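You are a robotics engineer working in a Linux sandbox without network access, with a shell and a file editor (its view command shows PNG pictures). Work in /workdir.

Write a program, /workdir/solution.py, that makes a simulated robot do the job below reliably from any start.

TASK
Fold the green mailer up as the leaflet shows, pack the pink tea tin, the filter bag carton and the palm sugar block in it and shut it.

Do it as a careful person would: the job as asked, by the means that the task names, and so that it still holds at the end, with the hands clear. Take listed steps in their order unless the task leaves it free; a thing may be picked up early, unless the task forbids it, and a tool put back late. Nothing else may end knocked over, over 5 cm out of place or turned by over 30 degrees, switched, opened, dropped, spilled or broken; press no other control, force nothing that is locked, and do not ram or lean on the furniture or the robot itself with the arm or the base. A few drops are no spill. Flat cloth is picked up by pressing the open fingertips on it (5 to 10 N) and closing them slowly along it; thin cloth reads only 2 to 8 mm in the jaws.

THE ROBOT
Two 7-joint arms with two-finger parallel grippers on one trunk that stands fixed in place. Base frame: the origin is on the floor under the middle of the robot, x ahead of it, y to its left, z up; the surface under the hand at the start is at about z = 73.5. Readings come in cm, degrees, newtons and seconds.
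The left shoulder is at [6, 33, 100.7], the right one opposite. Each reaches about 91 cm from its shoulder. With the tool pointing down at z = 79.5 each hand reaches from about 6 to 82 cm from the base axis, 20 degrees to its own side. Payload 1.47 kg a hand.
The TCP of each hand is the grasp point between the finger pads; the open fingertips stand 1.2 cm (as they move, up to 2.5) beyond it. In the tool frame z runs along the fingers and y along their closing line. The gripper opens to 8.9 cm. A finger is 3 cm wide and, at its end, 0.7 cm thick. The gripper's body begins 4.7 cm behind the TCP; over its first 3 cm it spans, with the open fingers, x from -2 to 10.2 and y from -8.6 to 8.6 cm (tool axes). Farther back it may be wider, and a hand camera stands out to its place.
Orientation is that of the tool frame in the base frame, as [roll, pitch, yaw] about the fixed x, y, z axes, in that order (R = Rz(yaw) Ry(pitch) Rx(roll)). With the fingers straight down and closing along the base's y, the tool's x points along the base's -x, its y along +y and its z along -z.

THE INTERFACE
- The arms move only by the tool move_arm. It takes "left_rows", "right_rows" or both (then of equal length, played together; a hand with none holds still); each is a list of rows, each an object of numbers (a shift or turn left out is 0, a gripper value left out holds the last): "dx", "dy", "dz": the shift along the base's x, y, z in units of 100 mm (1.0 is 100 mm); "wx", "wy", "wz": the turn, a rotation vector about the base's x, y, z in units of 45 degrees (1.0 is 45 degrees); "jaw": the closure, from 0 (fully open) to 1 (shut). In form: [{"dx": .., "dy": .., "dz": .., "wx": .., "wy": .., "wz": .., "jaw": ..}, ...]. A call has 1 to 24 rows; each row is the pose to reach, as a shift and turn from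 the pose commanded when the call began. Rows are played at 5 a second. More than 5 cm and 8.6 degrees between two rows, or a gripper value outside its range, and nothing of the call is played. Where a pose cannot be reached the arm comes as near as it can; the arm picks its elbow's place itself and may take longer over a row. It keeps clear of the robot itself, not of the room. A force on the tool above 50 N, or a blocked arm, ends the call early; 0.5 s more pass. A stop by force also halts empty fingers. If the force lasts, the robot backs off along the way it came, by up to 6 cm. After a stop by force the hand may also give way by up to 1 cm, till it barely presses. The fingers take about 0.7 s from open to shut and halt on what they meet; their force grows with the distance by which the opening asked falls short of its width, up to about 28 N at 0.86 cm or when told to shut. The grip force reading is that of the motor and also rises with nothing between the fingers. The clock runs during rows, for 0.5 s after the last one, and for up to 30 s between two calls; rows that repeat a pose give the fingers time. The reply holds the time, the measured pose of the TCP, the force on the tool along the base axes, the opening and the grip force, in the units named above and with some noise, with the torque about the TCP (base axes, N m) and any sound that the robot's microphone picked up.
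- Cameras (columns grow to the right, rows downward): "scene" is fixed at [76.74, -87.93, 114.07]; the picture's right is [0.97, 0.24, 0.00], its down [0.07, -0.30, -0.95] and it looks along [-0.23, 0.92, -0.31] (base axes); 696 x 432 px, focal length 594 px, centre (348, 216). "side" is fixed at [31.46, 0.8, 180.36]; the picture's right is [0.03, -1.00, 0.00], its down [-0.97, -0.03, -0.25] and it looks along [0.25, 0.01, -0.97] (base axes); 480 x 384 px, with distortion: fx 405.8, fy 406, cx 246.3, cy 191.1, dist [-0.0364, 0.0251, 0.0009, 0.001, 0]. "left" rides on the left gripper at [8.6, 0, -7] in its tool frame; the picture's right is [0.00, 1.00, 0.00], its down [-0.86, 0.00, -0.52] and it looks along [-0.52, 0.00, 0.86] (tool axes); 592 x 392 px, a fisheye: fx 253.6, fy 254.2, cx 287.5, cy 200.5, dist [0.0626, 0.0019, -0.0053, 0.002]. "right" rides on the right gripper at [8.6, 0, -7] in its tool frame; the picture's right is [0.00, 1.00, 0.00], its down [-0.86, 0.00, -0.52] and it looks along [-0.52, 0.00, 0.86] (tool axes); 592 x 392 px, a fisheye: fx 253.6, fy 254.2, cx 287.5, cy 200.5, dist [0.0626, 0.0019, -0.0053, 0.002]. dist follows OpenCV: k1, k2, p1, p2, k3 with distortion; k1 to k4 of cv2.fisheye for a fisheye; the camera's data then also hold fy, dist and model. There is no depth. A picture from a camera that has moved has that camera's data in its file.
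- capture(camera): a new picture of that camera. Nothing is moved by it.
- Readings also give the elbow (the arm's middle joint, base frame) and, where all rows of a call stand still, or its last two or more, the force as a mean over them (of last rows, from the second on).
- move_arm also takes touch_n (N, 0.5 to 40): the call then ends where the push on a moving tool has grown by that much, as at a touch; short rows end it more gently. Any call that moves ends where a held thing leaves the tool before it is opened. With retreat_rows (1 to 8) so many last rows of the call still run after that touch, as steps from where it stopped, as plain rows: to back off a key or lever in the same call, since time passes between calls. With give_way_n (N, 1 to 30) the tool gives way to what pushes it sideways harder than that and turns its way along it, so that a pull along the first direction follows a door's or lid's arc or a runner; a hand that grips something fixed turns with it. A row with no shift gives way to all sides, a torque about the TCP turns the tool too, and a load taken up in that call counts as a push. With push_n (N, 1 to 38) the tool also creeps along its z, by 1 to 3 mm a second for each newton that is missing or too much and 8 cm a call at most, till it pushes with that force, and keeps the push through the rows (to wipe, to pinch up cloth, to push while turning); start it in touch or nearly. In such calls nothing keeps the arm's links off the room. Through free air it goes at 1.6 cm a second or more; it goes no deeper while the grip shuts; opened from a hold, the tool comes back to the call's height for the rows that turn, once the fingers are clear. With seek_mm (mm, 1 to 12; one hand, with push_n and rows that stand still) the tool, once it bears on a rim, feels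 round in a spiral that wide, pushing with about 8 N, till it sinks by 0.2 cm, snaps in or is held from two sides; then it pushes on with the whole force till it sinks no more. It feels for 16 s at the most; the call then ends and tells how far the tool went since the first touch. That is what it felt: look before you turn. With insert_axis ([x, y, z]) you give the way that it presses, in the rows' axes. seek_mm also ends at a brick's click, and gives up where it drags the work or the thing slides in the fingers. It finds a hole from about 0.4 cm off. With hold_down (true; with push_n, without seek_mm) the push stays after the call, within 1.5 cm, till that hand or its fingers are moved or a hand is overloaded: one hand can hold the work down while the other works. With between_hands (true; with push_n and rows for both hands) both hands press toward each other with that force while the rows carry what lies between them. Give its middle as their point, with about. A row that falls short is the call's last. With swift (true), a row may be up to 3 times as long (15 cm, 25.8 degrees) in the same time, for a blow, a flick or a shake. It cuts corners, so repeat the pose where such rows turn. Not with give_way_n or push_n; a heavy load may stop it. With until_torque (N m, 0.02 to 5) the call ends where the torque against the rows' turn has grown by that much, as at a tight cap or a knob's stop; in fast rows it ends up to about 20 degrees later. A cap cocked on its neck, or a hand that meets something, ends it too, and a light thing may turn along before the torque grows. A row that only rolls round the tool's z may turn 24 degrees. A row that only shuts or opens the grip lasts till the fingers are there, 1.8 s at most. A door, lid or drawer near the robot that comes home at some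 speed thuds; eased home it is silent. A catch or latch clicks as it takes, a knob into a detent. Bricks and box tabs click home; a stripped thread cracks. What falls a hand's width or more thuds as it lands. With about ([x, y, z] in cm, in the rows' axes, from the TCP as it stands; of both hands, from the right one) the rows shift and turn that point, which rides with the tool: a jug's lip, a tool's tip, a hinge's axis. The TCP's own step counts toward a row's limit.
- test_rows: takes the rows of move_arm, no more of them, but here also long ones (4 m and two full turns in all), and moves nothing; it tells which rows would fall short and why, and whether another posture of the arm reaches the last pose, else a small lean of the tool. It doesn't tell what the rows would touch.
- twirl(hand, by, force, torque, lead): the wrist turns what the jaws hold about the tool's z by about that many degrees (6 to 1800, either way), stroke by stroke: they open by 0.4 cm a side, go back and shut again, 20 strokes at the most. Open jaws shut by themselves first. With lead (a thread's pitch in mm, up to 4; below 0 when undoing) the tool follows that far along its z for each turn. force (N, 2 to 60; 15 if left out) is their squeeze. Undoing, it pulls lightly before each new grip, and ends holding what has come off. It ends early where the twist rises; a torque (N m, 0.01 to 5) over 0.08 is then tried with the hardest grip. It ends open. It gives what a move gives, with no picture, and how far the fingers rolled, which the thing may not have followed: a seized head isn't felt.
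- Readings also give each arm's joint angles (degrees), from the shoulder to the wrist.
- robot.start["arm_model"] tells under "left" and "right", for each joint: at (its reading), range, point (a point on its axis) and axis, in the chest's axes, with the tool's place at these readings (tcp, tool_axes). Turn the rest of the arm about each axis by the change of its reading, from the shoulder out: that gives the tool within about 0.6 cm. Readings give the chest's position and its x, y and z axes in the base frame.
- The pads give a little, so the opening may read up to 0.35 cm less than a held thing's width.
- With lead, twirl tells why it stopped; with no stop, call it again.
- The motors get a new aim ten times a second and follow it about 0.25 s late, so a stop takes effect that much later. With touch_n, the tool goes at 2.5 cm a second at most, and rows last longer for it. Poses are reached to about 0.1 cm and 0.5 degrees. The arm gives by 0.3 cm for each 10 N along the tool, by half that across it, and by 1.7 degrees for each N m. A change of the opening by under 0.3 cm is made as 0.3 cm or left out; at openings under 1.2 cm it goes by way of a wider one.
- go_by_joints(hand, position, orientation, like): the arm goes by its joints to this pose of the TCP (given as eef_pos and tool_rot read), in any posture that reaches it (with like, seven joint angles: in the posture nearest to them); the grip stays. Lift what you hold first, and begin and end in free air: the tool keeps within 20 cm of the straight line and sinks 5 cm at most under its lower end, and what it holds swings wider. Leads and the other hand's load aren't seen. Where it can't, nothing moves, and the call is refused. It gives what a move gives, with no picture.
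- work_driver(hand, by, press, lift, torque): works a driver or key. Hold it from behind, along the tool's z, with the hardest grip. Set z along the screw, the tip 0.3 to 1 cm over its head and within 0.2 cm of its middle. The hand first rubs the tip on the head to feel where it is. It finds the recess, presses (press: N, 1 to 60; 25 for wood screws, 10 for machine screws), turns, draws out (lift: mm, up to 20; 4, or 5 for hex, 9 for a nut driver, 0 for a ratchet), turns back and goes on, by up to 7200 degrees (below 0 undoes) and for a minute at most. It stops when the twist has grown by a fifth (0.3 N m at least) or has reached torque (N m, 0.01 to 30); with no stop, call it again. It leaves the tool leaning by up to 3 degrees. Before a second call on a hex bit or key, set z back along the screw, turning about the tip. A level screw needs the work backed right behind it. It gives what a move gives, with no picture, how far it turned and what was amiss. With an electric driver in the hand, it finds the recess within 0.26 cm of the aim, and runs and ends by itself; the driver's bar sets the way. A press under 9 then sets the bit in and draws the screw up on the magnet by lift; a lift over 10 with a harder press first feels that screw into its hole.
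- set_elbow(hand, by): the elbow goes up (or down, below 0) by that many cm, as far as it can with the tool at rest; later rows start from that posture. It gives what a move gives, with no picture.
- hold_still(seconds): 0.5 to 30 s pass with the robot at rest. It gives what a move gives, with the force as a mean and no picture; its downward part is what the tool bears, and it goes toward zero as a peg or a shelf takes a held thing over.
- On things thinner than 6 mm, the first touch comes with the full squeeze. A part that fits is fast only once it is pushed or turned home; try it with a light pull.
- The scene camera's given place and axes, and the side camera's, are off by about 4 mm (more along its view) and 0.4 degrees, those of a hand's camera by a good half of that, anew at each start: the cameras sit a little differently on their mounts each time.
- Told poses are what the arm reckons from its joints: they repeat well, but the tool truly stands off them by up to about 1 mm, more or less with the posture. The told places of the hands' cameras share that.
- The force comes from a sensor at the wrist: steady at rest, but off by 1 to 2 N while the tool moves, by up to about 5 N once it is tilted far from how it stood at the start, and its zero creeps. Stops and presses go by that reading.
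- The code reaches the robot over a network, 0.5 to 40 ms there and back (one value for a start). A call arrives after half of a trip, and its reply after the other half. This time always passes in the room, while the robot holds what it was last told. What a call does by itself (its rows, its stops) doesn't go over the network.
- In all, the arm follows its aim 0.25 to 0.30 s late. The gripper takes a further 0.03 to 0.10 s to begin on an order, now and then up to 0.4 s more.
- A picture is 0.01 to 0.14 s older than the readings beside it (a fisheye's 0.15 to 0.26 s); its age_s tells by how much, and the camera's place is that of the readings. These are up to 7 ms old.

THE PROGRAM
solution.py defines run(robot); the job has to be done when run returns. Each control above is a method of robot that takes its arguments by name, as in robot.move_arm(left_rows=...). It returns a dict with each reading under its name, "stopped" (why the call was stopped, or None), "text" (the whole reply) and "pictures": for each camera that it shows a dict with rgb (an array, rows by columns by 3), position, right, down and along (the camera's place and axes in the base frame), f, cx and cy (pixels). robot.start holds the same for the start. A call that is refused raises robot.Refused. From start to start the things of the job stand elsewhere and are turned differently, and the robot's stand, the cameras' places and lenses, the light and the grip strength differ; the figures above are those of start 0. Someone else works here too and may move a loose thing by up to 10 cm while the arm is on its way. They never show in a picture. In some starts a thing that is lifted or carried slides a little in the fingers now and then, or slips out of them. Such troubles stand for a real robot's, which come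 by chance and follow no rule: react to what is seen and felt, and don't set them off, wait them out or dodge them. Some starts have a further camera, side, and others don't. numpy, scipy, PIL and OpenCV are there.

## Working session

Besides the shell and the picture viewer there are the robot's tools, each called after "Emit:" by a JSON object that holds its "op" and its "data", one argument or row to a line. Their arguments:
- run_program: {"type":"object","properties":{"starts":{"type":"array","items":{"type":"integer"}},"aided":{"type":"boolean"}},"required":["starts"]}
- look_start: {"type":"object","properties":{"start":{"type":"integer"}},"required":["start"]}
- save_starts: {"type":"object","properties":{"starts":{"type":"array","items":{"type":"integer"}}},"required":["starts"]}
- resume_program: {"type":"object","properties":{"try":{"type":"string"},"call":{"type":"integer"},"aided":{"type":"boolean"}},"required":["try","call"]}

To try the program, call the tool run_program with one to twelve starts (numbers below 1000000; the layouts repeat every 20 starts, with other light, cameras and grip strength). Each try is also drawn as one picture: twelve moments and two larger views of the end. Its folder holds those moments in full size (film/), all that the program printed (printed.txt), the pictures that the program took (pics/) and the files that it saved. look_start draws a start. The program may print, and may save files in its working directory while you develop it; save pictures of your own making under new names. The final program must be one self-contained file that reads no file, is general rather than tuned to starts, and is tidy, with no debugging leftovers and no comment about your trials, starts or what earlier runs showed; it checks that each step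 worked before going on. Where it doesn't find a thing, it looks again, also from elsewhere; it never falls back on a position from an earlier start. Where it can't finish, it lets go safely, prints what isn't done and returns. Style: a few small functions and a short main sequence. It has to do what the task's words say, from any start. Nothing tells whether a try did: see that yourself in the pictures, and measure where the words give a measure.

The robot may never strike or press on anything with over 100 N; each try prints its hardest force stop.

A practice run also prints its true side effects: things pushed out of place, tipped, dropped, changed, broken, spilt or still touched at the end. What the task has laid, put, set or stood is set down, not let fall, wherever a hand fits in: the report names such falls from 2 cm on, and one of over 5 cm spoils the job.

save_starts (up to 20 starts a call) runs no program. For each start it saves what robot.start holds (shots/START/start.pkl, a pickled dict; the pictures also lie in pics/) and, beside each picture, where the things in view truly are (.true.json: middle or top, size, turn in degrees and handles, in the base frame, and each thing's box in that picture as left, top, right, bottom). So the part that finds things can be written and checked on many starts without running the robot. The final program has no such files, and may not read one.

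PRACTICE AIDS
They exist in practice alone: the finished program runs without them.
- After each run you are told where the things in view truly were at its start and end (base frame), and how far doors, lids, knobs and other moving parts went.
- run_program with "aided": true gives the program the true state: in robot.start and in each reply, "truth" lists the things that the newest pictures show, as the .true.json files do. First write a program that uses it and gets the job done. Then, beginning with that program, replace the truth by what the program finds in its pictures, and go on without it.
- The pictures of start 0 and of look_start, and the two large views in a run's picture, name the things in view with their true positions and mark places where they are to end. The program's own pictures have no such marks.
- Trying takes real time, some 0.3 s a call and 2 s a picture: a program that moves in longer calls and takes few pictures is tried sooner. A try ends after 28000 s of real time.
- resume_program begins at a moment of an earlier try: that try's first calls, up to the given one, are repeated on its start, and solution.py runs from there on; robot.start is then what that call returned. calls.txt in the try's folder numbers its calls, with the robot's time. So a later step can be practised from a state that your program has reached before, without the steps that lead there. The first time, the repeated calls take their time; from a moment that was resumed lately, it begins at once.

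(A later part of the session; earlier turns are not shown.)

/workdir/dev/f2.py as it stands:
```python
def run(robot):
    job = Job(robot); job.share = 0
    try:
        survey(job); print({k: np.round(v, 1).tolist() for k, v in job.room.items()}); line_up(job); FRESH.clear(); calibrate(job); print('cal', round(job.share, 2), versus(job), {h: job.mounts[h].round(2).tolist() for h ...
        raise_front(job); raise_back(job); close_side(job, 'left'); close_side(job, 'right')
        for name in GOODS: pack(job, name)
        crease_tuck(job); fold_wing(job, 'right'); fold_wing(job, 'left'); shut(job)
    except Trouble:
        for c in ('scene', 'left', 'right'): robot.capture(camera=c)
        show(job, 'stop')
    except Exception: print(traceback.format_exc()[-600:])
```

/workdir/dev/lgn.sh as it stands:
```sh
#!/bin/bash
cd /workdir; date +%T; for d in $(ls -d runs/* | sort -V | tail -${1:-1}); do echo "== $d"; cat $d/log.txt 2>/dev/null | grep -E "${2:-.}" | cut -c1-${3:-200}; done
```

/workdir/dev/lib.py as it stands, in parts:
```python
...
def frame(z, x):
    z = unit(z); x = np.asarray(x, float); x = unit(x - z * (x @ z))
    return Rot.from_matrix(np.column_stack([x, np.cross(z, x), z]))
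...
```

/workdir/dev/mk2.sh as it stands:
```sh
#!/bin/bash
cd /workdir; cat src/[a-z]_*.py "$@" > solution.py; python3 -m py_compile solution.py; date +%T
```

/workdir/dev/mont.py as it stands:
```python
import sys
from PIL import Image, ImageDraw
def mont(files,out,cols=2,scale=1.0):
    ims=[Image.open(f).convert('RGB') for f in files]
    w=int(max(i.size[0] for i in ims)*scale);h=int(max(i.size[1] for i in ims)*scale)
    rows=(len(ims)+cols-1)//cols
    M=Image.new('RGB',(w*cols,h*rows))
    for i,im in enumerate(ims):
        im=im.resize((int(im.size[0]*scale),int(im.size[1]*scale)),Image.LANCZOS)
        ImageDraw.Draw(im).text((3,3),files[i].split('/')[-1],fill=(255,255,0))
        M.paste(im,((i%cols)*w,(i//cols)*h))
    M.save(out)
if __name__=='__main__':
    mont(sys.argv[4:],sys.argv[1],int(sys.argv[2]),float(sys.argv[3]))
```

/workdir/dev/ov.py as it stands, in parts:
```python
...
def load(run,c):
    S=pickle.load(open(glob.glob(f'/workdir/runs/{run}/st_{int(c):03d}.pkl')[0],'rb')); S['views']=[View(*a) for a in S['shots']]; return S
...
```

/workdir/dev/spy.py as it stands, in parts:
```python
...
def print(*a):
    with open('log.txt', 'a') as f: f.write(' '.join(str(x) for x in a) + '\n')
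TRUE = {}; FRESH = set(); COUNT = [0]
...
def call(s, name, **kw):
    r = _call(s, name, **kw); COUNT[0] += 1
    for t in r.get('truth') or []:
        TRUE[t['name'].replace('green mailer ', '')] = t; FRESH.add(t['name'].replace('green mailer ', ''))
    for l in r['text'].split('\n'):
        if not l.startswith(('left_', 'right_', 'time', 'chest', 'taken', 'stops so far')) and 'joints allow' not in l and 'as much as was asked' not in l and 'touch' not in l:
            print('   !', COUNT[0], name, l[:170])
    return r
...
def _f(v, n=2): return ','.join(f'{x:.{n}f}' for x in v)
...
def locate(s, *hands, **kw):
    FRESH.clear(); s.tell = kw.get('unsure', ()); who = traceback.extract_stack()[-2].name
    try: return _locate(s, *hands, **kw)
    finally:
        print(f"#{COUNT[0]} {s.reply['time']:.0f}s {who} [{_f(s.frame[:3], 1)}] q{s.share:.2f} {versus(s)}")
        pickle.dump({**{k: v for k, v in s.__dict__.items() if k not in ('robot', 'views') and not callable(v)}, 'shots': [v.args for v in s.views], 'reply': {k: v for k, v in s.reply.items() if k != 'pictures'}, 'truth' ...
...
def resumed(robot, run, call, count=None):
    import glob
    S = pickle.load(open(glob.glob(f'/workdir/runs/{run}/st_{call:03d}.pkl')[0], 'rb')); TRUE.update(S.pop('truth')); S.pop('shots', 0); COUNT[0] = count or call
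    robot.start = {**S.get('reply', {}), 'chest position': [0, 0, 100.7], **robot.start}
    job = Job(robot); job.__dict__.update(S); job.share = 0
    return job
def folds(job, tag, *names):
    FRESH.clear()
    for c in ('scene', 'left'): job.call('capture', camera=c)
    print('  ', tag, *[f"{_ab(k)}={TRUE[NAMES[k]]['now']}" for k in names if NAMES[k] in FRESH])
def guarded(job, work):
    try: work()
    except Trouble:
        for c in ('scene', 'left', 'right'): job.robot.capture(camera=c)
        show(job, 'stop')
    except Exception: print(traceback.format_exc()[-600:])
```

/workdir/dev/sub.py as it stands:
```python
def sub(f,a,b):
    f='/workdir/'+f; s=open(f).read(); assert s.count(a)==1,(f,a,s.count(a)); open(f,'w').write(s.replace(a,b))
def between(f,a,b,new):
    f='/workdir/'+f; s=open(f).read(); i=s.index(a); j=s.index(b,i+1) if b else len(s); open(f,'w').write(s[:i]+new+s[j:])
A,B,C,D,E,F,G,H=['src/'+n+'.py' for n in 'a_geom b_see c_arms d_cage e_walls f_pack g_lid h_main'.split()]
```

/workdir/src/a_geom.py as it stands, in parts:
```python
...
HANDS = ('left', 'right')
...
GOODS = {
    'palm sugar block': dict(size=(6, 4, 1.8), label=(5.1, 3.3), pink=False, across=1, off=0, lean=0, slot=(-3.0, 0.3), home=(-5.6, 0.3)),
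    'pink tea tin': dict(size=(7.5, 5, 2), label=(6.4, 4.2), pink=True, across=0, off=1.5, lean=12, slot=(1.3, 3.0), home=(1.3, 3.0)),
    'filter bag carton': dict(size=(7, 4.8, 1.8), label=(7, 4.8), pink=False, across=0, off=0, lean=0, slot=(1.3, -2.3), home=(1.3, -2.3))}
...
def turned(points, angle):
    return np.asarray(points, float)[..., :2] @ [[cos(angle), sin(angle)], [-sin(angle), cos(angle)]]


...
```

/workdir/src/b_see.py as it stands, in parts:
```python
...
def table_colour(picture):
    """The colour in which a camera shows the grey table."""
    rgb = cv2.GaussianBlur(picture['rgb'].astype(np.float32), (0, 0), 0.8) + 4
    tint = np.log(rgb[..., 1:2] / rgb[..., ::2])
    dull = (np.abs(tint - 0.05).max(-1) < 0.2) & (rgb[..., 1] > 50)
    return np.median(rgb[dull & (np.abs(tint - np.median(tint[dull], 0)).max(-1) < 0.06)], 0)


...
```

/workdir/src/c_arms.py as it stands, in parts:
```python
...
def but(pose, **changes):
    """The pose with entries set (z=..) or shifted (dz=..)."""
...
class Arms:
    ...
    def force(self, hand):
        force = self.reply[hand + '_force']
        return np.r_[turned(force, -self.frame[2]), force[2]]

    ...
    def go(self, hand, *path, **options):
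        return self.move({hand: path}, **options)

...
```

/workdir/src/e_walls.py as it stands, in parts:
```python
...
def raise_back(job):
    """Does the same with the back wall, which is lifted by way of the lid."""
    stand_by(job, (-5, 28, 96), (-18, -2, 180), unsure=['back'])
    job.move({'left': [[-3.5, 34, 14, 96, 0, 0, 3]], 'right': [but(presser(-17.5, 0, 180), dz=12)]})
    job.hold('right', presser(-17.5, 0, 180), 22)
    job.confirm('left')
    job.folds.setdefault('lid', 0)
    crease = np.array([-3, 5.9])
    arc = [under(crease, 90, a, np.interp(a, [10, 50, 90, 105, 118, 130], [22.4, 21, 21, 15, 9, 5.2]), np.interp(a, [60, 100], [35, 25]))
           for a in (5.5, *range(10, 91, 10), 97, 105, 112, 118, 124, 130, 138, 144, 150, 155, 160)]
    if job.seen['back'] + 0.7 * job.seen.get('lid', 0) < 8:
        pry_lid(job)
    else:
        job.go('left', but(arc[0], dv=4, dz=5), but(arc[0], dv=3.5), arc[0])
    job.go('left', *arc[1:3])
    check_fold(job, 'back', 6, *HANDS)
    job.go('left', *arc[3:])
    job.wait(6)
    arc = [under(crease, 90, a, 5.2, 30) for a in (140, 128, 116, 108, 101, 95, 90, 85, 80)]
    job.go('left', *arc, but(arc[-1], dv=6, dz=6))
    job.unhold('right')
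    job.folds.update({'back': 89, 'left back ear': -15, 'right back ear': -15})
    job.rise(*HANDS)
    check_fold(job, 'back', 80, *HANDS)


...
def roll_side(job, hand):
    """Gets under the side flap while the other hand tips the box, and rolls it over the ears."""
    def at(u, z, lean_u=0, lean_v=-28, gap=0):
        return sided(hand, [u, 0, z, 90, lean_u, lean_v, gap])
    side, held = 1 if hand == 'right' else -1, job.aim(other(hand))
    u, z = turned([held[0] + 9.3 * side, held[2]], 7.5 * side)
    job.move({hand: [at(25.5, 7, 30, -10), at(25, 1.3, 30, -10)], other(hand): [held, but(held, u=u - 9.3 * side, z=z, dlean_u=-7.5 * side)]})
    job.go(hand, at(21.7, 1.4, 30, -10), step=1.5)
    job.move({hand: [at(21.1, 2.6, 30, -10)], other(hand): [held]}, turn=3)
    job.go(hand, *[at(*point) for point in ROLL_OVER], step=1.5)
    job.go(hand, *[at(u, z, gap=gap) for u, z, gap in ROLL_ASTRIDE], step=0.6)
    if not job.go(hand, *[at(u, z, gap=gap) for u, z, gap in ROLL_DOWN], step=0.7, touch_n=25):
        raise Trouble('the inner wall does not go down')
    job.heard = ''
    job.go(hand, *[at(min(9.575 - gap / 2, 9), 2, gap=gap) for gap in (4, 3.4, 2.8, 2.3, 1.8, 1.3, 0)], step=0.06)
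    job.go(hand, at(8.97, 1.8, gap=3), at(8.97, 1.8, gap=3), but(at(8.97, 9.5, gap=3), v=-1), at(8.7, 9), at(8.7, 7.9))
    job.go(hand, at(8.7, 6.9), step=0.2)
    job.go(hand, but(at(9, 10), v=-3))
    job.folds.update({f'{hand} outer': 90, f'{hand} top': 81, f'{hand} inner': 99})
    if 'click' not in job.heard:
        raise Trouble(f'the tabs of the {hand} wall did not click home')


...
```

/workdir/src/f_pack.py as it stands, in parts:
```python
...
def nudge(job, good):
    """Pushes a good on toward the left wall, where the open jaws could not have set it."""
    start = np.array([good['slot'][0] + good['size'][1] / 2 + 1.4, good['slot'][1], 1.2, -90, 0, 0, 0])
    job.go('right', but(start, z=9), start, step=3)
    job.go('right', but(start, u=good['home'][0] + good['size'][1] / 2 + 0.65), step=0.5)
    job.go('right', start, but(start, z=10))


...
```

```bash
cd /workdir; grep -l -r "click" runs/*/log.txt | head -20; for r in 038 040 044; do grep -h -B1 -A2 click runs/${r}_*/log.txt | cut -c1-220; done
cat > dev/f3.py <<'E'
def run(robot):
    job = resumed(robot, '056_start17', 187, 185); job.gripped = {}
    job.locate(*HANDS)
    def st(tag):
        job.call('capture', camera='right'); print('  ', COUNT[0], tag, _f(job.at('right')[:3]), 'F', _f(job.force('right'), 1), *[TRUE[f'right {n}']['now'] for n in ('outer wall', 'wall top', 'inner wall')])
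    def work():
        roll_side(job, 'right'); st('rolled')
        for u in (8.3, 8.0):
            job.go('right', [u, -1, 9, 90, 0, -28, 0], [u, -1, 7.8, 90, 0, -28, 0])
            for z in (7.1, 6.8, 6.5, 6.2):
                job.go('right', [u, -1, z, 90, 0, -28, 0], step=0.2); st(z)
            job.go('right', [u, -1, 9, 90, 0, -28, 0]); st('free')
    guarded(job, work)
E
dev/mk2.sh dev/spy.py dev/f3.py
```

```text
runs/033_start16/log.txt
runs/038_start16/log.txt
runs/056_start17/log.txt
runs/057_start17/log.txt
runs/058_start17/log.txt
runs/059_start17/log.txt
#1 237s start: L[-4.00,-5.84,3.01] F[0.8,0.3,0.0] R[8.98,-2.90,9.81] F[-0.2,0.0,-0.2] | box 0.0,0.0,0.1 y0 | RIW=103.8 ROW=89.7 RWT=75.4
   ! 3 heard: click, click
#3 240s press: R[8.49,-0.02,7.40] F[-1.1,-0.3,1.8] | box 0.0,0.0,0.1 y0 | RIW=98.7 ROW=89.6 RWT=80.5
#4 241s press: R[8.57,0.04,7.39] F[-2.2,0.1,1.8] | box 0.1,0.1,0.1 y0 | RIW=98.7 ROW=89.6 RWT=80.5
17:55:27
```

Emit:
{"op": "resume_program", "data": {
  "try": "056_start17",
  "call": 183,
  "aided": true
}}

```text
start 17: the program ran to its end; ended at 387 s after 36 calls; force stops 0; side effects: mailer front is still touched; picture: runs/060_start17/film.png
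truly, at the start (base frame, cm): green mailer middle [57.2, 8.1, 73.6], turned -132.0 degrees; pink tea tin middle [52.8, -23.8, 75.4], turned -101.0 degrees; green mailer inside top [57.5, 7.8, 73.8], turned -132.0 degrees; filter bag carton middle [61.5, -26.1, 75.3], turned -110.0 degrees; palm sugar block middle [70.2, -28.5, 75.3], turned -102.0 degrees; green mailer front wall middle [50.5, 14.1, 73.6], turned to 0.0 degrees (shut 90.0, open 0.0); green mailer right front ear middle [42.8, 5.5, 73.6], turned to -0.0 degrees (shut 90.0, open 0.0); green mailer right outer wall middle [48.8, -1.2, 73.6], turned to -0.0 degrees (shut 90.0, open 0.0); green mailer right wall top middle [46.5, -3.8, 73.6], turned to 0.0 degrees (shut 90.0, open 0.0); green mailer left front ear middle [58.4, 22.7, 73.6], turned to -0.0 degrees (shut 90.0, open 0.0); green mailer right inner wall middle [44.2, -6.3, 73.6], turned to 0.0 degrees (shut 90.0, open 0.0); green mailer left outer wall middle [65.6, 17.4, 73.6], turned to -0.0 degrees (shut 90.0, open 0.0); green mailer back wall middle [63.9, 2.0, 73.6], turned to -0.0 degrees (shut 90.0, open 0.0); green mailer right back ear middle [56.0, -6.5, 73.6], turned to 0.0 degrees (shut 90.0, open 0.0); green mailer left wall top middle [67.9, 19.9, 73.6], turned to 0.0 degrees (shut 90.0, open 0.0); green mailer left back ear middle [71.6, 10.7, 73.6], turned to 0.0 degrees (shut 90.0, open 0.0)
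truly, at the end (base frame, cm): green mailer middle [48.6, 15.0, 73.7], turned -92.0 degrees; pink tea tin middle [52.8, -23.8, 75.4], turned -101.0 degrees; green mailer inside top [49.0, 15.0, 73.8], turned -92.0 degrees; filter bag carton middle [61.5, -26.1, 75.3], turned -110.0 degrees; palm sugar block middle [70.2, -28.5, 75.3], turned -102.0 degrees; green mailer right wall top middle [48.2, 6.0, 80.0], turned to 90.3 degrees (shut 90.0, open 0.0); green mailer front wall middle [42.7, 15.2, 76.8], turned to 90.0 degrees (shut 90.0, open 0.0); green mailer left wall top middle [48.9, 24.0, 80.0], turned to 89.7 degrees (shut 90.0, open 0.0); green mailer left inner wall middle [48.9, 23.6, 76.9], turned to 89.7 degrees (shut 90.0, open 0.0); green mailer left outer wall middle [48.9, 24.3, 76.8], turned to 89.6 degrees (shut 90.0, open 0.0); green mailer right inner wall middle [48.2, 6.4, 76.8], turned to 89.1 degrees (shut 90.0, open 0.0); green mailer right front ear middle [45.0, 6.1, 76.7], turned to 89.5 degrees (shut 90.0, open 0.0); green mailer right outer wall middle [48.2, 5.6, 76.8], turned to 89.6 degrees (shut 90.0, open 0.0); green mailer right lid wing middle [54.4, 4.2, 85.8], turned to -1.4 degrees (shut 90.0, open 0.0); green mailer right back ear middle [51.5, 5.9, 76.7], turned to 89.5 degrees (shut 90.0, open 0.0); green mailer left back ear middle [52.2, 23.9, 76.7], turned to 89.5 degrees (shut 90.0, open 0.0)
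truly, parts that move: green mailer front wall turns from 90 (shut) to 0 (open) degrees: 0 at the start, 0 to 90 on the way, 90 at the end; green mailer right front ear turns from 90 (shut) to 0 (open) degrees: -0 at the start, -0 to 90 on the way, 89.5 at the end; green mailer right outer wall turns from 90 (shut) to 0 (open) degrees: -0 at the start, -0 to 90.4 on the way, 89.6 at the end; green mailer right wall top turns from 90 (shut) to 0 (open) degrees: 0 at the start, 0 to 98.2 on the way, 90.3 at the end; green mailer left front ear turns from 90 (shut) to 0 (open) degrees: -0 at the start, -0 to 89.5 on the way, 89.5 at the end; green mailer right inner wall turns from 90 (shut) to 0 (open) degrees: 0 at the start, 0 to 109.6 on the way, 89.1 at the end; green mailer left outer wall turns from 90 (shut) to 0 (open) degrees: -0 at the start, -0 to 89.6 on the way, 89.6 at the end; green mailer back wall turns from 90 (shut) to 0 (open) degrees: -0 at the start, -0 to 89.2 on the way, 89.2 at the end
```

```bash
cd /workdir; dev/lgn.sh 1
```

```text
17:57:06
== runs/060_start17
#187 336s run [48.6,15.0,-92.1] q0.87 err[-0.05,-0.01 -0.1] LT=81/89.7 LI=99/89.7 RFE=90/84.3
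   ! 197 move_arm heard: click, click
   199 rolled 9.13,-2.92,10.01 F 0.5,0.4,-0.3 89.6 80.8 98.4
   202 7.1 8.35,-0.99,7.34 F 1.0,-0.3,3.7 89.8 80.8 98.4
   204 6.8 8.24,-0.97,7.25 F 1.1,-2.3,8.2 90.4 80.8 98.4
   206 6.5 8.23,-0.94,7.19 F 2.2,-3.5,11.7 90.4 82.6 96.6
   208 6.2 8.20,-0.93,7.09 F 2.7,-5.2,15.3 90.4 90.8 89.6
   210 free 8.36,-1.05,9.05 F 0.1,0.1,-0.4 89.6 90.3 89.1
   213 7.1 8.04,-0.99,7.17 F -0.1,0.1,0.0 89.5 90.3 89.1
   215 6.8 8.00,-0.97,7.03 F 0.3,-0.1,2.3 89.6 90.3 89.1
   217 6.5 7.91,-1.03,6.65 F -2.4,0.3,1.3 89.6 90.3 89.1
   219 6.2 7.92,-1.04,6.28 F -2.4,0.2,1.1 89.6 90.3 89.1
   221 free 8.14,-0.97,9.01 F 0.4,0.1,-0.3 89.6 90.3 89.1
```

```bash
cd /workdir
cat > /tmp/e.py <<'E'
exec(open('/workdir/dev/sub.py').read())
sub(E,"""at(8.7, 9), at(8.7, 7.9))
    job.go(hand, at(8.7, 6.9), step=0.2)""","""at(8.6, 9), at(8.6, 7.7))
    job.go(hand, at(8.6, 6), at(8.6, 6), step=0.2)""")
sub(E,"""f'{hand} top': 81, f'{hand} inner': 99""","""f'{hand} top': 90, f'{hand} inner': 90""")
sub(E,"""    job.go('left', *arc[1:3])
    check_fold""","""    job.go('left', *arc[1:3])
    job.folds.update(back=12, lid=10)
    check_fold""")
sub(E,"""{'back': 89, 'left back ear'""","""{'back': 89, 'lid': 0, 'left back ear'""")
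E
python3 /tmp/e.py; dev/mk2.sh dev/spy.py dev/f2.py; python3 -c "
import json
for i,l in enumerate(json.load(open('dev/layouts.json'))): print(i,l)" 2>/dev/null | cut -c1-200 | head -22
```

```text
17:57:43
0 0
1 1
2 2
3 3
4 4
5 5
6 6
7 7
8 8
9 9
10 10
11 11
12 12
13 13
14 14
15 15
16 16
17 17
18 18
19 19
```

Emit:
{"op": "run_program", "data": {
  "starts": [3,10],
  "aided": true
}}

```text
start 3: the program ran to its end; ended at 350 s after 201 calls; force stops 0; side effects: none; picture: runs/061_start3/film.png
truly, at the start (base frame, cm): green mailer middle [40.2, 10.9, 73.6], turned -47.0 degrees; pink tea tin middle [54.0, -26.8, 75.4], turned -98.0 degrees; green mailer inside top [40.5, 11.2, 73.8], turned -47.0 degrees; filter bag carton middle [62.8, -28.6, 75.3], turned -107.0 degrees; palm sugar block middle [71.6, -30.4, 75.3], turned -99.0 degrees; green mailer back wall middle [46.8, 17.1, 73.6], turned to -0.0 degrees (shut 90.0, open 0.0); green mailer right back ear middle [54.7, 8.6, 73.6], turned to 0.0 degrees (shut 90.0, open 0.0); green mailer right outer wall middle [48.8, 1.8, 73.6], turned to -0.0 degrees (shut 90.0, open 0.0); order board middle [62.8, -28.6, 73.9], turned -102.0 degrees; green mailer front wall middle [33.6, 4.7, 73.6], turned to 0.0 degrees (shut 90.0, open 0.0); green mailer right wall top middle [51.2, -0.7, 73.6], turned to 0.0 degrees (shut 90.0, open 0.0); green mailer lid middle [53.2, 23.2, 73.6], turned to -0.0 degrees (shut 90.0, open 0.0); green mailer right front ear middle [41.7, -3.7, 73.6], turned to -0.0 degrees (shut 90.0, open 0.0); green mailer left back ear middle [38.7, 25.5, 73.6], turned to 0.0 degrees (shut 90.0, open 0.0); green mailer left outer wall middle [31.6, 20.0, 73.6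], turned to -0.0 degrees (shut 90.0, open 0.0); green mailer right lid wing middle [60.5, 15.6, 73.6], turned to 0.0 degrees (shut 90.0, open 0.0)
truly, at the end (base frame, cm): green mailer middle [48.2, 15.2, 73.6], turned -89.0 degrees; pink tea tin middle [54.0, -26.8, 75.4], turned -98.0 degrees; green mailer inside top [48.6, 15.2, 73.8], turned -89.0 degrees; filter bag carton middle [62.8, -28.6, 75.3], turned -107.0 degrees; palm sugar block middle [48.4, 18.5, 74.7], turned 1.0 degrees; green mailer tuck flap middle [54.6, 15.3, 94.2], turned to 0.8 degrees (shut 90.0, open 0.0); green mailer lid middle [54.3, 15.3, 85.7], turned to -1.2 degrees (shut 90.0, open 0.0); green mailer left lid wing middle [54.1, 25.8, 85.8], turned to 1.3 degrees (shut 90.0, open 0.0); green mailer left wall top middle [48.0, 24.2, 79.9], turned to 93.7 degrees (shut 90.0, open 0.0); green mailer right lid wing middle [54.5, 4.7, 85.8], turned to -1.4 degrees (shut 90.0, open 0.0); green mailer left inner wall middle [48.0, 23.8, 76.8], turned to 85.6 degrees (shut 90.0, open 0.0); green mailer left outer wall middle [48.0, 24.5, 76.8], turned to 89.6 degrees (shut 90.0, open 0.0); green mailer right wall top middle [48.3, 6.2, 79.9], turned to 93.8 degrees (shut 90.0, open 0.0); green mailer left front ear middle [44.8, 24.1, 76.7], turned to 89.5 degrees (shut 90.0, open 0.0); green mailer left back ear middle [51.3, 24.2, 76.7], turned to 89.5 degrees (shut 90.0, open 0.0); green mailer front wall middle [42.3, 15.1, 76.8], turned to 90.1 degrees (shut 90.0, open 0.0)
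truly, parts that move: green mailer back wall turns from 90 (shut) to 0 (open) degrees: -0 at the start, -0 to 151.5 on the way, 89.3 at the end; green mailer right back ear turns from 90 (shut) to 0 (open) degrees: 0 at the start, -40.8 to 159.8 on the way, 89.5 at the end; green mailer right outer wall turns from 90 (shut) to 0 (open) degrees: -0 at the start, -0 to 90.4 on the way, 89.6 at the end; green mailer front wall turns from 90 (shut) to 0 (open) degrees: 0 at the start, 0 to 153.5 on the way, 90.1 at the end; green mailer right wall top turns from 90 (shut) to 0 (open) degrees: 0 at the start, 0 to 98.1 on the way, 93.8 at the end; green mailer lid turns from 90 (shut) to 0 (open) degrees: -0 at the start, -2.1 to 11.3 on the way, -1.2 at the end; green mailer right front ear turns from 90 (shut) to 0 (open) degrees: -0 at the start, -53.4 to 151.1 on the way, 89.5 at the end; green mailer left back ear turns from 90 (shut) to 0 (open) degrees: 0 at the start, -40.8 to 152.9 on the way, 89.5 at the end

start 10: the program ran to its end; ended at 407 s after 222 calls; force stops 0; side effects: none; picture: runs/061_start10/film.png
truly, at the start (base frame, cm): green mailer middle [44.9, 34.2, 73.6], turned -133.0 degrees; pink tea tin middle [61.7, -3.6, 75.4], turned 163.0 degrees; green mailer inside top [45.2, 34.0, 73.8], turned -133.0 degrees; filter bag carton middle [58.5, -12.0, 75.3], turned 154.0 degrees; palm sugar block middle [55.3, -20.5, 75.3], turned 162.0 degrees; order board middle [58.5, -12.0, 73.9], turned 159.0 degrees; green mailer front wall middle [38.3, 40.4, 73.6], turned to 0.0 degrees (shut 90.0, open 0.0); green mailer right outer wall middle [36.5, 25.1, 73.6], turned to -0.0 degrees (shut 90.0, open 0.0); green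 mailer back wall middle [51.6, 28.1, 73.6], turned to -0.0 degrees (shut 90.0, open 0.0); green mailer right front ear middle [30.5, 31.8, 73.6], turned to -0.0 degrees (shut 90.0, open 0.0); green mailer right back ear middle [43.6, 19.7, 73.6], turned to 0.0 degrees (shut 90.0, open 0.0); green mailer right wall top middle [34.1, 22.5, 73.6], turned to 0.0 degrees (shut 90.0, open 0.0); green mailer left outer wall middle [53.4, 43.4, 73.6], turned to -0.0 degrees (shut 90.0, open 0.0); green mailer right lid wing middle [51.0, 14.3, 73.6], turned to 0.0 degrees (shut 90.0, open 0.0); green mailer right inner wall middle [31.8, 20.0, 73.6], turned to 0.0 degrees (shut 90.0, open 0.0); green mailer left front ear middle [46.3, 48.8, 73.6], turned to -0.0 degrees (shut 90.0, open 0.0)
truly, at the end (base frame, cm): green mailer middle [48.0, 18.7, 73.6], turned -90.0 degrees; pink tea tin middle [61.7, -3.6, 75.4], turned 163.0 degrees; green mailer inside top [48.4, 18.7, 73.8], turned -90.0 degrees; filter bag carton middle [58.5, -12.0, 75.3], turned 154.0 degrees; palm sugar block middle [55.3, -20.5, 75.3], turned 162.0 degrees; order board middle [58.5, -12.0, 73.9], turned 159.0 degrees; green mailer left lid wing middle [54.0, 29.2, 85.8], turned to 0.9 degrees (shut 90.0, open 0.0); green mailer tuck flap middle [54.2, 18.7, 94.2], turned to 0.7 degrees (shut 90.0, open 0.0); green mailer left wall top middle [48.0, 27.7, 79.9], turned to 93.7 degrees (shut 90.0, open 0.0); green mailer right lid wing middle [54.1, 8.1, 85.8], turned to -1.4 degrees (shut 90.0, open 0.0); green mailer left front ear middle [44.7, 27.7, 76.7], turned to 89.5 degrees (shut 90.0, open 0.0); green mailer left outer wall middle [48.0, 28.0, 76.8], turned to 89.6 degrees (shut 90.0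, open 0.0); green mailer left inner wall middle [48.0, 27.3, 76.8], turned to 85.7 degrees (shut 90.0, open 0.0); green mailer lid middle [54.1, 18.7, 85.7], turned to -0.7 degrees (shut 90.0, open 0.0); green mailer right back ear middle [51.3, 9.6, 76.7], turned to 89.5 degrees (shut 90.0, open 0.0); green mailer right outer wall middle [48.0, 9.3, 76.8], turned to 89.6 degrees (shut 90.0, open 0.0)
truly, parts that move: green mailer front wall turns from 90 (shut) to 0 (open) degrees: 0 at the start, 0 to 151.3 on the way, 90.2 at the end; green mailer right outer wall turns from 90 (shut) to 0 (open) degrees: -0 at the start, -0 to 90.4 on the way, 89.6 at the end; green mailer back wall turns from 90 (shut) to 0 (open) degrees: -0 at the start, -0 to 154 on the way, 89.5 at the end; green mailer right front ear turns from 90 (shut) to 0 (open) degrees: -0 at the start, -45.5 to 149.2 on the way, 89.5 at the end; green mailer right back ear turns from 90 (shut) to 0 (open) degrees: 0 at the start, -49.7 to 161.5 on the way, 89.5 at the end; green mailer right wall top turns from 90 (shut) to 0 (open) degrees: 0 at the start, 0 to 98.9 on the way, 88.4 at the end; green mailer left outer wall turns from 90 (shut) to 0 (open) degrees: -0 at the start, -0.6 to 90.4 on the way, 89.6 at the end; green mailer right lid wing turns from 90 (shut) to 0 (open) degrees: 0 at the start, -1.8 to 0.1 on the way, -1.4 at the end
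```

```bash
cd /workdir; dev/lgn.sh 2 | grep -v "left the tool"
```

```text
18:04:31
== runs/061_start3
#5 12s overview [40.3,11.1,-46.6] q0.97 err[-0.03,0.22 0.4]
{'near': 23.0, 'far': 71.0, 'board': -19.5, 'middle': [63.0, -29.0]}
#10 19s confirm [40.1,11.2,-46.9] q0.94 err[-0.23,0.14 0.1]
#18 35s overview [46.1,10.0,0.2] q0.97 err[0.12,0.03 0.2]
cal 0.99 err[-0.07,0.01 0.2] {'left': [-0.07, 0.27, -0.16, -0.12, -0.11, -0.12], 'right': [0.23, 0.0, -0.6, 0.06, -0.23, -0.13]}
#37 55s stand_by [46.0,10.0,0.2] q0.99 err[-0.04,0.01 0.2] front=-0/0.0
#41 60s confirm [46.0,9.9,0.1] q0.95 err[-0.03,-0.09 0.1]
#51 75s check_fold [46.1,10.2,0.6] q0.86 err[0.02,0.12 -0.4] front=34/32.7
#59 93s check_fold [46.1,10.2,0.8] q0.93 err[-0.06,0.01 -0.2] front=89/89.5 LFE=-21/-26.8 RFE=-22/-26.8
#63 101s stand_by [46.2,10.2,1.0] q0.95 err[0.02,0.01 0.0] back=-0/0.0 LFE=-22/-26.8
#67 105s confirm [46.3,10.2,1.1] q0.89 err[0.11,0.00 0.1] LFE=-15/-26.8
#78 120s check_fold [46.5,9.8,0.4] q0.81 err[0.30,-0.17 0.4] back=13/12.7 LFE=-15/-26.8
#87 139s check_fold [46.3,9.2,-1.7] q0.93 err[-0.08,-0.14 0.3] back=88/87.2
#91 146s overview [46.3,9.4,-1.8] q0.97 err[-0.08,0.10 0.2] RFE=-16/-26.8
#95 151s confirm [46.5,9.8,-1.2] q0.77 err[0.06,0.52 0.8] RFE=-15/-26.8
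#104 169s stand_by [48.3,15.2,-89.3] q0.79 err[-0.03,0.18 0.7] RFE=-15/-26.8
#107 171s confirm [48.2,15.2,-88.7] q0.82 err[-0.00,0.14 1.3] RFE=-13/-26.8
#110 173s steady [47.9,15.3,-89.0] q0.72 err[0.04,-0.15 0.0] LFE=-21/-26.8 RFE=-15/-26.8
#122 204s close_side [48.0,15.3,-89.1] q0.78 err[-0.04,-0.06 -0.1]
   ! 132 move_arm heard: click, click
#139 245s stand_by [48.4,15.3,-88.9] q0.92 err[-0.04,0.34 -0.9] RFE=-20/-26.8
#142 248s confirm [48.2,15.4,-88.8] q0.94 err[-0.07,0.15 -0.8]
#145 250s steady [48.1,15.2,-89.0] q0.80 err[0.01,-0.04 -0.0] RFE=-20/-26.8
#155 272s close_side [48.0,15.3,-89.2] q0.91 err[-0.08,-0.08 -0.2]
   ! 165 move_arm heard: click, click
#172 312s stand_by [48.4,15.3,-88.8] q0.83 err[-0.07,0.29 0.2]
#174 good palm s 0.0,0.1,0.7,0.0 ([71.6, -30.4, 75.3], 0)
#177 good palm s -0.1,-0.1,0.2,0.0 ([71.6, -30.4, 75.3], 0)
#179 good palm s -0.0,-0.2,0.6,0.0 ([71.6, -30.4, 75.3], 0)
#186 334s put [48.5,15.3,-86.8] q0.85 err[-0.04,0.42 2.2]
#189 337s put [48.3,15.2,-89.3] q0.82 err[0.03,0.16 -0.3]
#198 350s pack [48.3,15.1,-89.0] q0.87 err[0.08,0.08 0.0]
#198 good palm s -0.3,0.0,-2.5,0.0 ([48.4, 18.5, 74.7], 0)
   TROUBLE 198 the palm sugar block is not in its place ['_run_code', '<module>', 'run', 'pack']
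#198 350s stop L[-20.19,-8.17,28.02] F[-0.0,-0.8,0.4] R[-3.63,-0.01,22.08] F[-0.1,0.2,0.1]
== runs/061_start10
#5 12s overview [44.9,34.3,-132.8] q0.98 err[-0.07,-0.07 0.2]
{'near': 22.0, 'far': 74.0, 'board': 2.5, 'middle': [58.4, -12.6]}
#10 20s confirm [45.0,34.4,-132.3] q0.91 err[-0.20,-0.06 0.7]
#18 36s overview [42.0,28.5,-95.8] q0.97 err[0.03,-0.10 0.2]
#23 46s confirm [42.2,28.8,-96.1] q0.91 err[-0.26,0.06 -0.1]
#32 68s overview [45.3,20.9,-11.8] q0.97 err[-0.09,0.05 0.2]
#37 75s confirm [45.3,21.0,-11.9] q0.95 err[-0.19,0.21 0.1]
#45 88s overview [48.9,20.5,-0.8] q0.97 err[-0.11,-0.08 0.2]
cal 1.0 err[-0.06,0.05 0.1] {'left': [0.25, 0.09, 0.28, -0.08, -0.12, 0.07], 'right': [0.21, 0.33, -0.18, 0.13, -0.13, 0.05]}
#64 107s stand_by [49.0,20.6,-0.8] q0.99 err[-0.02,0.04 0.2] front=-1/0.0
#68 111s confirm [49.0,20.5,-0.8] q0.95 err[-0.00,-0.05 0.2]
#79 128s check_fold [49.2,20.8,-0.2] q0.91 err[-0.02,0.03 -0.2] front=34/32.5
#86 145s check_fold [49.3,21.0,-0.1] q0.98 err[0.07,0.09 -0.1] front=88/88.2
#90 153s stand_by [49.4,20.9,0.1] q0.97 err[0.17,0.02 0.1] back=-0/0.0
#94 159s confirm [49.4,20.9,0.0] q0.88 err[0.06,0.01 0.0] LFE=-15/-21.7
#106 175s check_fold [49.6,20.6,-0.3] q0.79 err[0.30,-0.08 0.7] back=13/12.4 LFE=-15/-21.7
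#114 193s check_fold [49.2,20.6,-0.5] q0.95 err[-0.14,-0.12 0.5] back=89/88.5
#118 199s overview [49.2,20.8,-0.6] q0.96 err[-0.05,0.11 0.4] RFE=-17/-21.7
#122 204s confirm [49.5,20.5,-0.7] q0.91 err[0.20,-0.22 0.3] RFE=-15/-21.7
#131 222s stand_by [48.3,31.0,-89.2] q0.85 err[-0.08,0.26 -0.2] RFE=-15/-21.7
#134 224s confirm [48.3,30.9,-88.5] q0.72 err[0.04,0.25 0.5] RFE=-15/-21.7 RBE=-16/-21.3
#137 226s steady [48.2,31.0,-88.7] q0.72 err[-0.05,-0.12 -0.7] back=89/78.5 RBE=-15/-21.3
#149 258s close_side [48.1,31.1,-88.5] q0.88 err[-0.07,-0.07 -0.5]
   ! 159 move_arm heard: click, click
#166 298s stand_by [48.6,31.1,-88.7] q0.96 err[-0.11,0.37 -0.7]
#169 301s confirm [48.3,31.1,-88.6] q0.91 err[-0.10,0.10 -0.6] LT=90/95.0
#172 303s steady [48.2,30.9,-88.6] q0.78 err[-0.00,-0.03 0.4]
#182 327s close_side [48.1,30.8,-88.7] q0.89 err[0.06,-0.02 0.3]
   ! 193 move_arm heard: click, click
#200 372s overview [48.4,31.2,-88.5] q0.96 err[-0.30,0.16 0.5]
#204 379s confirm [49.0,31.3,-88.8] q0.92 err[-0.34,0.84 0.2] front=84/90.3
#212 394s stand_by [48.4,18.9,-89.5] q0.83 err[-0.22,0.36 0.5]
#214 good palm s 0.0,-0.0,-0.2,0.0 ([55.3, -20.5, 75.3], 0)
#217 good palm s 0.1,-0.0,0.7,0.0 ([55.3, -20.5, 75.3], 0)
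#219 good palm s none ([55.3, -20.5, 75.3], 0)
   TROUBLE 219 the palm sugar block has been moved ['<module>', 'run', 'pack', 'pick']
#219 406s stop L[-20.11,-8.13,27.99] F[-0.3,0.2,0.4] R[39.51,6.75,5.92] F[0.2,0.5,0.4]
```

```bash
cd /workdir; tail -22 runs/061_start3/calls.txt | cut -c1-250; ls runs/061_start3/pics | grep png | tail -14 | tr '\n' ' '; ls runs/061_start10/pics | grep png | tail -8 | tr '\n' ' '; P=runs/061_start3/pics; Q=runs/061_start10/pics; python3 dev/mont.py /tmp/m2.png 3 0.9 $(ls $P/*_right.png | tail -4 | head -3) $(ls $Q/*_right.png | tail -4 | head -3)
```

```text
180 323.4 s move_arm
181 324.8 s move_arm
182 326.2 s move_arm
183 327.4 s move_arm
184 332.7 s move_arm
185 334.1 s move_arm
186 334.1 s capture
187 336.9 s move_arm
188 336.9 s capture
189 336.9 s capture
190 338.7 s move_arm
191 340.7 s move_arm
192 342.6 s move_arm
193 344.6 s move_arm
194 346.5 s move_arm
195 348.0 s move_arm
196 349.7 s move_arm
197 349.8 s capture
198 349.8 s capture
199 350.3 s capture
200 350.3 s capture
201 350.4 s capture
186_right.png 205_left.png 206_right.png 208_right.png 211_right.png 213_right.png 221_left.png 223_left.png 224_right.png 232_left.png 233_right.png 234_scene.png 235_left.png 236_right.png 247_left.png 248_right.png 251_right.png 254_right.png 256_right.png 257_scene.png 258_left.png 259_right.png 
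```

View /tmp/m2.png

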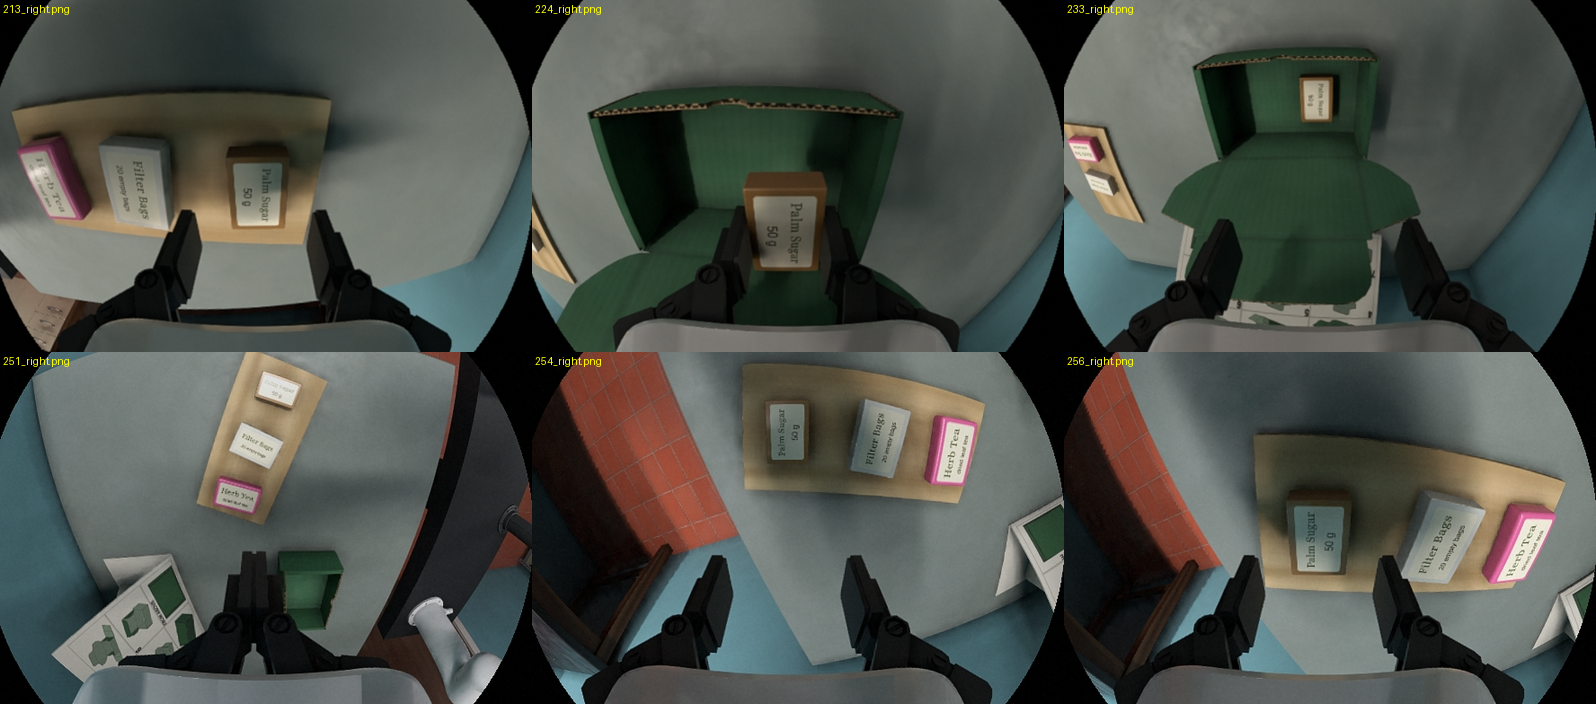

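```bash
cd /workdir; cat > /tmp/c.py <<'E'
import cv2, numpy as np
exec(open('/workdir/src/a_geom.py').read()); exec(open('/workdir/src/b_see.py').read())
ims=[]
for f in ['061_start10/pics/256_right','061_start10/pics/254_right','061_start3/pics/213_right','061_start3/pics/233_right']:
    rgb=cv2.imread(f'runs/{f}.png')[...,::-1]
    import glob
    first=sorted(glob.glob('runs/'+f.split('/')[0]+'/pics/*_right.png'))[0]
    t=table_colour({'rgb':cv2.imread(first)[...,::-1]})
    r,g,b=np.moveaxis((cv2.GaussianBlur(rgb.astype(np.float32),(0,0),0.8)+4)/t,-1,0)
    pale=np.log(np.minimum(np.minimum(r,g),b)); sat=np.log(np.maximum(r,g)/np.minimum(g,b))
    sat2=np.maximum(np.log(r/np.minimum(g,b)),np.log(g/b))
    ims.append(np.hstack([np.clip(128+pale*90,0,255),np.clip(200-sat2*250,0,255)]).astype(np.uint8))
cv2.imwrite('/tmp/m.png',cv2.resize(np.hstack([np.vstack(ims[:2]),np.vstack(ims[2:])]),None,fx=0.68,fy=0.68,interpolation=cv2.INTER_AREA))
E
python3 /tmp/c.py
cat > dev/f3.py <<'E'
def run(robot):
    job = resumed(robot, '061_start3', 189); name = 'palm sugar block'; good = GOODS[name]
    _go = job.go
    def go(h, *P, **k):
        for i, p in enumerate(P):
            r = _go(h, p, **k); F = job.force(h); job.call('capture', camera=h); t = TRUE[name]
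            print('  ', COUNT[0], _f(np.array(p)[[0, 1, 2, 6]], 1), 'at', _f(job.at(h)[:3]), 'F', _f(F, 1), 'open', job.reply[h + '_opening'], _f(turned(t['centre'][:2] - job.frame[:2], -job.frame[2])), t['centre'][2], t['tilt'])
        return r
    job.go = go
    def work():
        down = np.array([-3, 0.3, 1.0, -90, 0, 0, job.gap['right']])
        job.go('right', but(down, z=6), but(down, dz=2), step=2)
        job.go('right', but(down, dz=-0.7), step=0.3, touch_n=3)
        free = but(job.at('right'), dz=0.1, dgap=0.8)
        job.go('right', free, free, but(free, z=6), but(free, z=10, v=min(free[1], 0)))
        nudge(job, good)
    guarded(job, work)
E
dev/mk2.sh dev/spy.py dev/f3.py
```

```text
18:05:53
```

View /tmp/m.png

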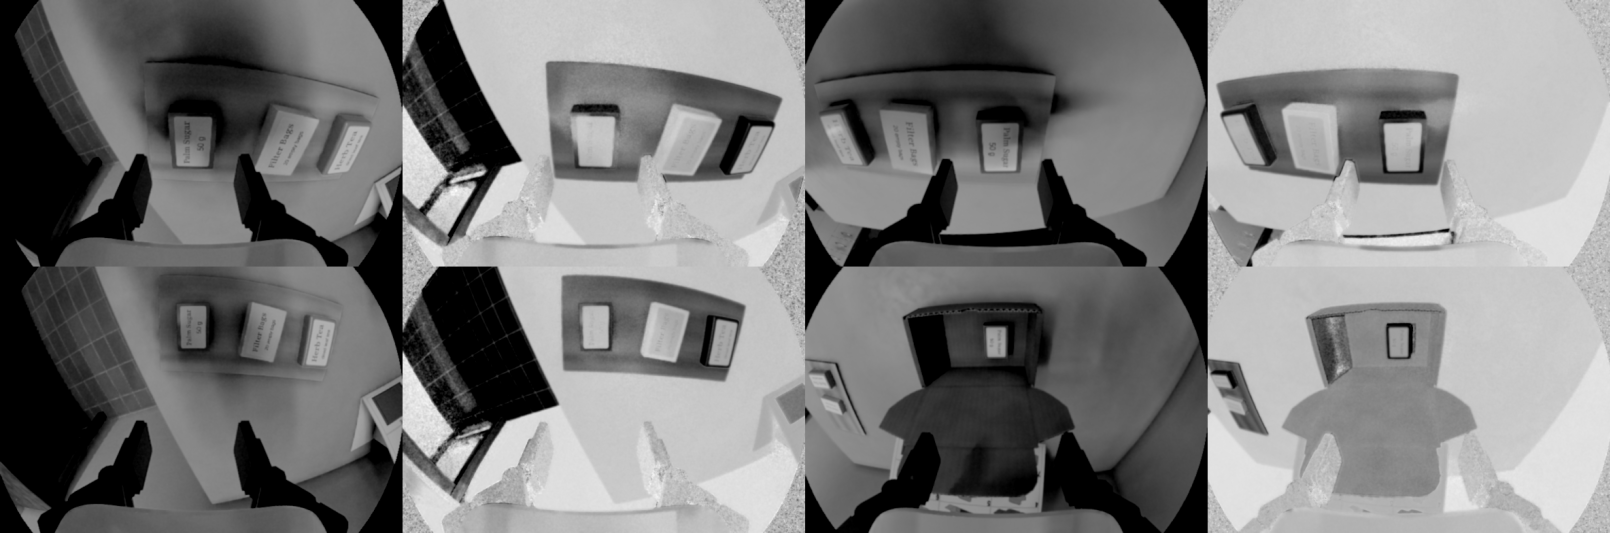

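Emit:
{"op": "resume_program", "data": {
  "try": "061_start3",
  "call": 189,
  "aided": true
}}

```text
start 3: the program ran to its end; ended at 355 s after 24 calls; force stops 0; side effects: none; picture: runs/062_start3/film.png
truly, at the start (base frame, cm): green mailer middle [40.2, 10.9, 73.6], turned -47.0 degrees; pink tea tin middle [54.0, -26.8, 75.4], turned -98.0 degrees; green mailer inside top [40.5, 11.2, 73.8], turned -47.0 degrees; filter bag carton middle [62.8, -28.6, 75.3], turned -107.0 degrees; palm sugar block middle [71.6, -30.4, 75.3], turned -99.0 degrees; green mailer back wall middle [46.8, 17.1, 73.6], turned to -0.0 degrees (shut 90.0, open 0.0); green mailer right back ear middle [54.7, 8.6, 73.6], turned to 0.0 degrees (shut 90.0, open 0.0); green mailer right outer wall middle [48.8, 1.8, 73.6], turned to -0.0 degrees (shut 90.0, open 0.0); order board middle [62.8, -28.6, 73.9], turned -102.0 degrees; green mailer front wall middle [33.6, 4.7, 73.6], turned to 0.0 degrees (shut 90.0, open 0.0); green mailer right wall top middle [51.2, -0.7, 73.6], turned to 0.0 degrees (shut 90.0, open 0.0); green mailer lid middle [53.2, 23.2, 73.6], turned to -0.0 degrees (shut 90.0, open 0.0); green mailer right front ear middle [41.7, -3.7, 73.6], turned to -0.0 degrees (shut 90.0, open 0.0); green mailer left back ear middle [38.7, 25.5, 73.6], turned to 0.0 degrees (shut 90.0, open 0.0); green mailer left outer wall middle [31.6, 20.0, 73.6], turned to -0.0 degrees (shut 90.0, open 0.0); green mailer right lid wing middle [60.5, 15.6, 73.6], turned to 0.0 degrees (shut 90.0, open 0.0)
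truly, at the end (base frame, cm): green mailer middle [48.2, 15.1, 73.6], turned -89.0 degrees; pink tea tin middle [54.0, -26.8, 75.4], turned -98.0 degrees; green mailer inside top [48.6, 15.1, 73.8], turned -89.0 degrees; filter bag carton middle [62.8, -28.6, 75.3], turned -107.0 degrees; palm sugar block middle [48.4, 20.6, 74.7], turned 1.0 degrees; green mailer lid middle [54.4, 15.2, 85.7], turned to -1.5 degrees (shut 90.0, open 0.0); green mailer tuck flap middle [54.7, 15.2, 94.2], turned to 0.8 degrees (shut 90.0, open 0.0); green mailer right wall top middle [48.4, 6.1, 79.9], turned to 93.8 degrees (shut 90.0, open 0.0); green mailer back wall middle [54.2, 15.2, 76.8], turned to 89.3 degrees (shut 90.0, open 0.0); green mailer front wall middle [42.4, 15.0, 76.8], turned to 90.1 degrees (shut 90.0, open 0.0); green mailer left wall top middle [48.1, 24.1, 79.9], turned to 93.7 degrees (shut 90.0, open 0.0); green mailer right lid wing middle [54.7, 4.7, 85.8], turned to -1.4 degrees (shut 90.0, open 0.0); green mailer left lid wing middle [54.2, 25.8, 85.8], turned to 1.3 degrees (shut 90.0, open 0.0); green mailer right inner wall middle [48.4, 6.5, 76.8], turned to 85.6 degrees (shut 90.0, open 0.0); green mailer left inner wall middle [48.1, 23.8, 76.8], turned to 85.6 degrees (shut 90.0, open 0.0); green mailer right outer wall middle [48.4, 5.8, 76.8], turned to 89.6 degrees (shut 90.0, open 0.0)
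truly, parts that move: green mailer back wall turns from 90 (shut) to 0 (open) degrees: -0 at the start, -0 to 151.5 on the way, 89.3 at the end; green mailer right back ear turns from 90 (shut) to 0 (open) degrees: 0 at the start, -40.8 to 159.8 on the way, 89.5 at the end; green mailer right outer wall turns from 90 (shut) to 0 (open) degrees: -0 at the start, -0 to 90.4 on the way, 89.6 at the end; green mailer front wall turns from 90 (shut) to 0 (open) degrees: 0 at the start, 0 to 153.5 on the way, 90.1 at the end; green mailer right wall top turns from 90 (shut) to 0 (open) degrees: 0 at the start, 0 to 98.1 on the way, 93.8 at the end; green mailer lid turns from 90 (shut) to 0 (open) degrees: -0 at the start, -2.1 to 11.3 on the way, -1.5 at the end; green mailer right front ear turns from 90 (shut) to 0 (open) degrees: -0 at the start, -53.4 to 151.1 on the way, 89.5 at the end; green mailer left back ear turns from 90 (shut) to 0 (open) degrees: 0 at the start, -40.8 to 152.9 on the way, 89.5 at the end
```

```bash
cd /workdir; dev/lgn.sh 1
```

```text
18:11:23
== runs/062_start3
   191 -3.0,0.3,6.0,4.0 at -3.10,0.29,5.97 F -0.2,0.3,-0.4 open 3.99 -3.12,0.08 79.8 2
   193 -3.0,0.3,3.0,4.0 at -3.07,0.29,2.97 F -0.3,0.1,0.2 open 3.99 -3.12,0.08 76.8 2
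   195 -3.0,0.3,0.3,4.0 at -3.08,0.27,0.95 F 0.1,0.1,0.5 open 3.99 -3.12,0.08 74.8 2
   197 -3.1,0.3,1.1,4.8 at -3.08,0.27,1.05 F 0.1,0.1,0.2 open 4.41 -3.12,0.08 74.7 0
   199 -3.1,0.3,1.1,4.8 at -3.08,0.27,1.05 F -0.3,0.0,0.0 open 4.41 -3.12,0.08 74.7 0
   201 -3.1,0.3,6.0,4.8 at -3.03,0.25,6.05 F 0.0,0.0,-0.2 open 4.41 -3.12,0.08 74.7 0
   203 -3.1,0.0,10.0,4.8 at -2.98,0.02,9.98 F 0.0,0.3,-0.1 open 4.41 -3.12,0.08 74.7 0
   205 0.4,0.3,9.0,0.0 at 0.45,0.39,8.88 F -0.2,0.2,0.2 open 0.0 -3.12,0.08 74.7 0
   207 0.4,0.3,1.2,0.0 at 0.52,0.33,1.21 F -0.1,0.3,-0.2 open 0.0 -3.12,0.18 74.7 0
   209 -2.9,0.3,1.2,0.0 at -2.86,0.33,1.26 F 0.6,0.3,1.8 open 0.0 -5.62,0.11 74.7 0
   211 0.4,0.3,1.2,0.0 at 0.31,0.24,1.21 F -0.1,0.4,0.1 open 0.0 -5.42,0.21 74.7 0
   213 0.4,0.3,10.0,0.0 at 0.41,0.33,9.93 F -0.2,0.4,-0.1 open 0.0 -5.42,0.21 74.7 0
```

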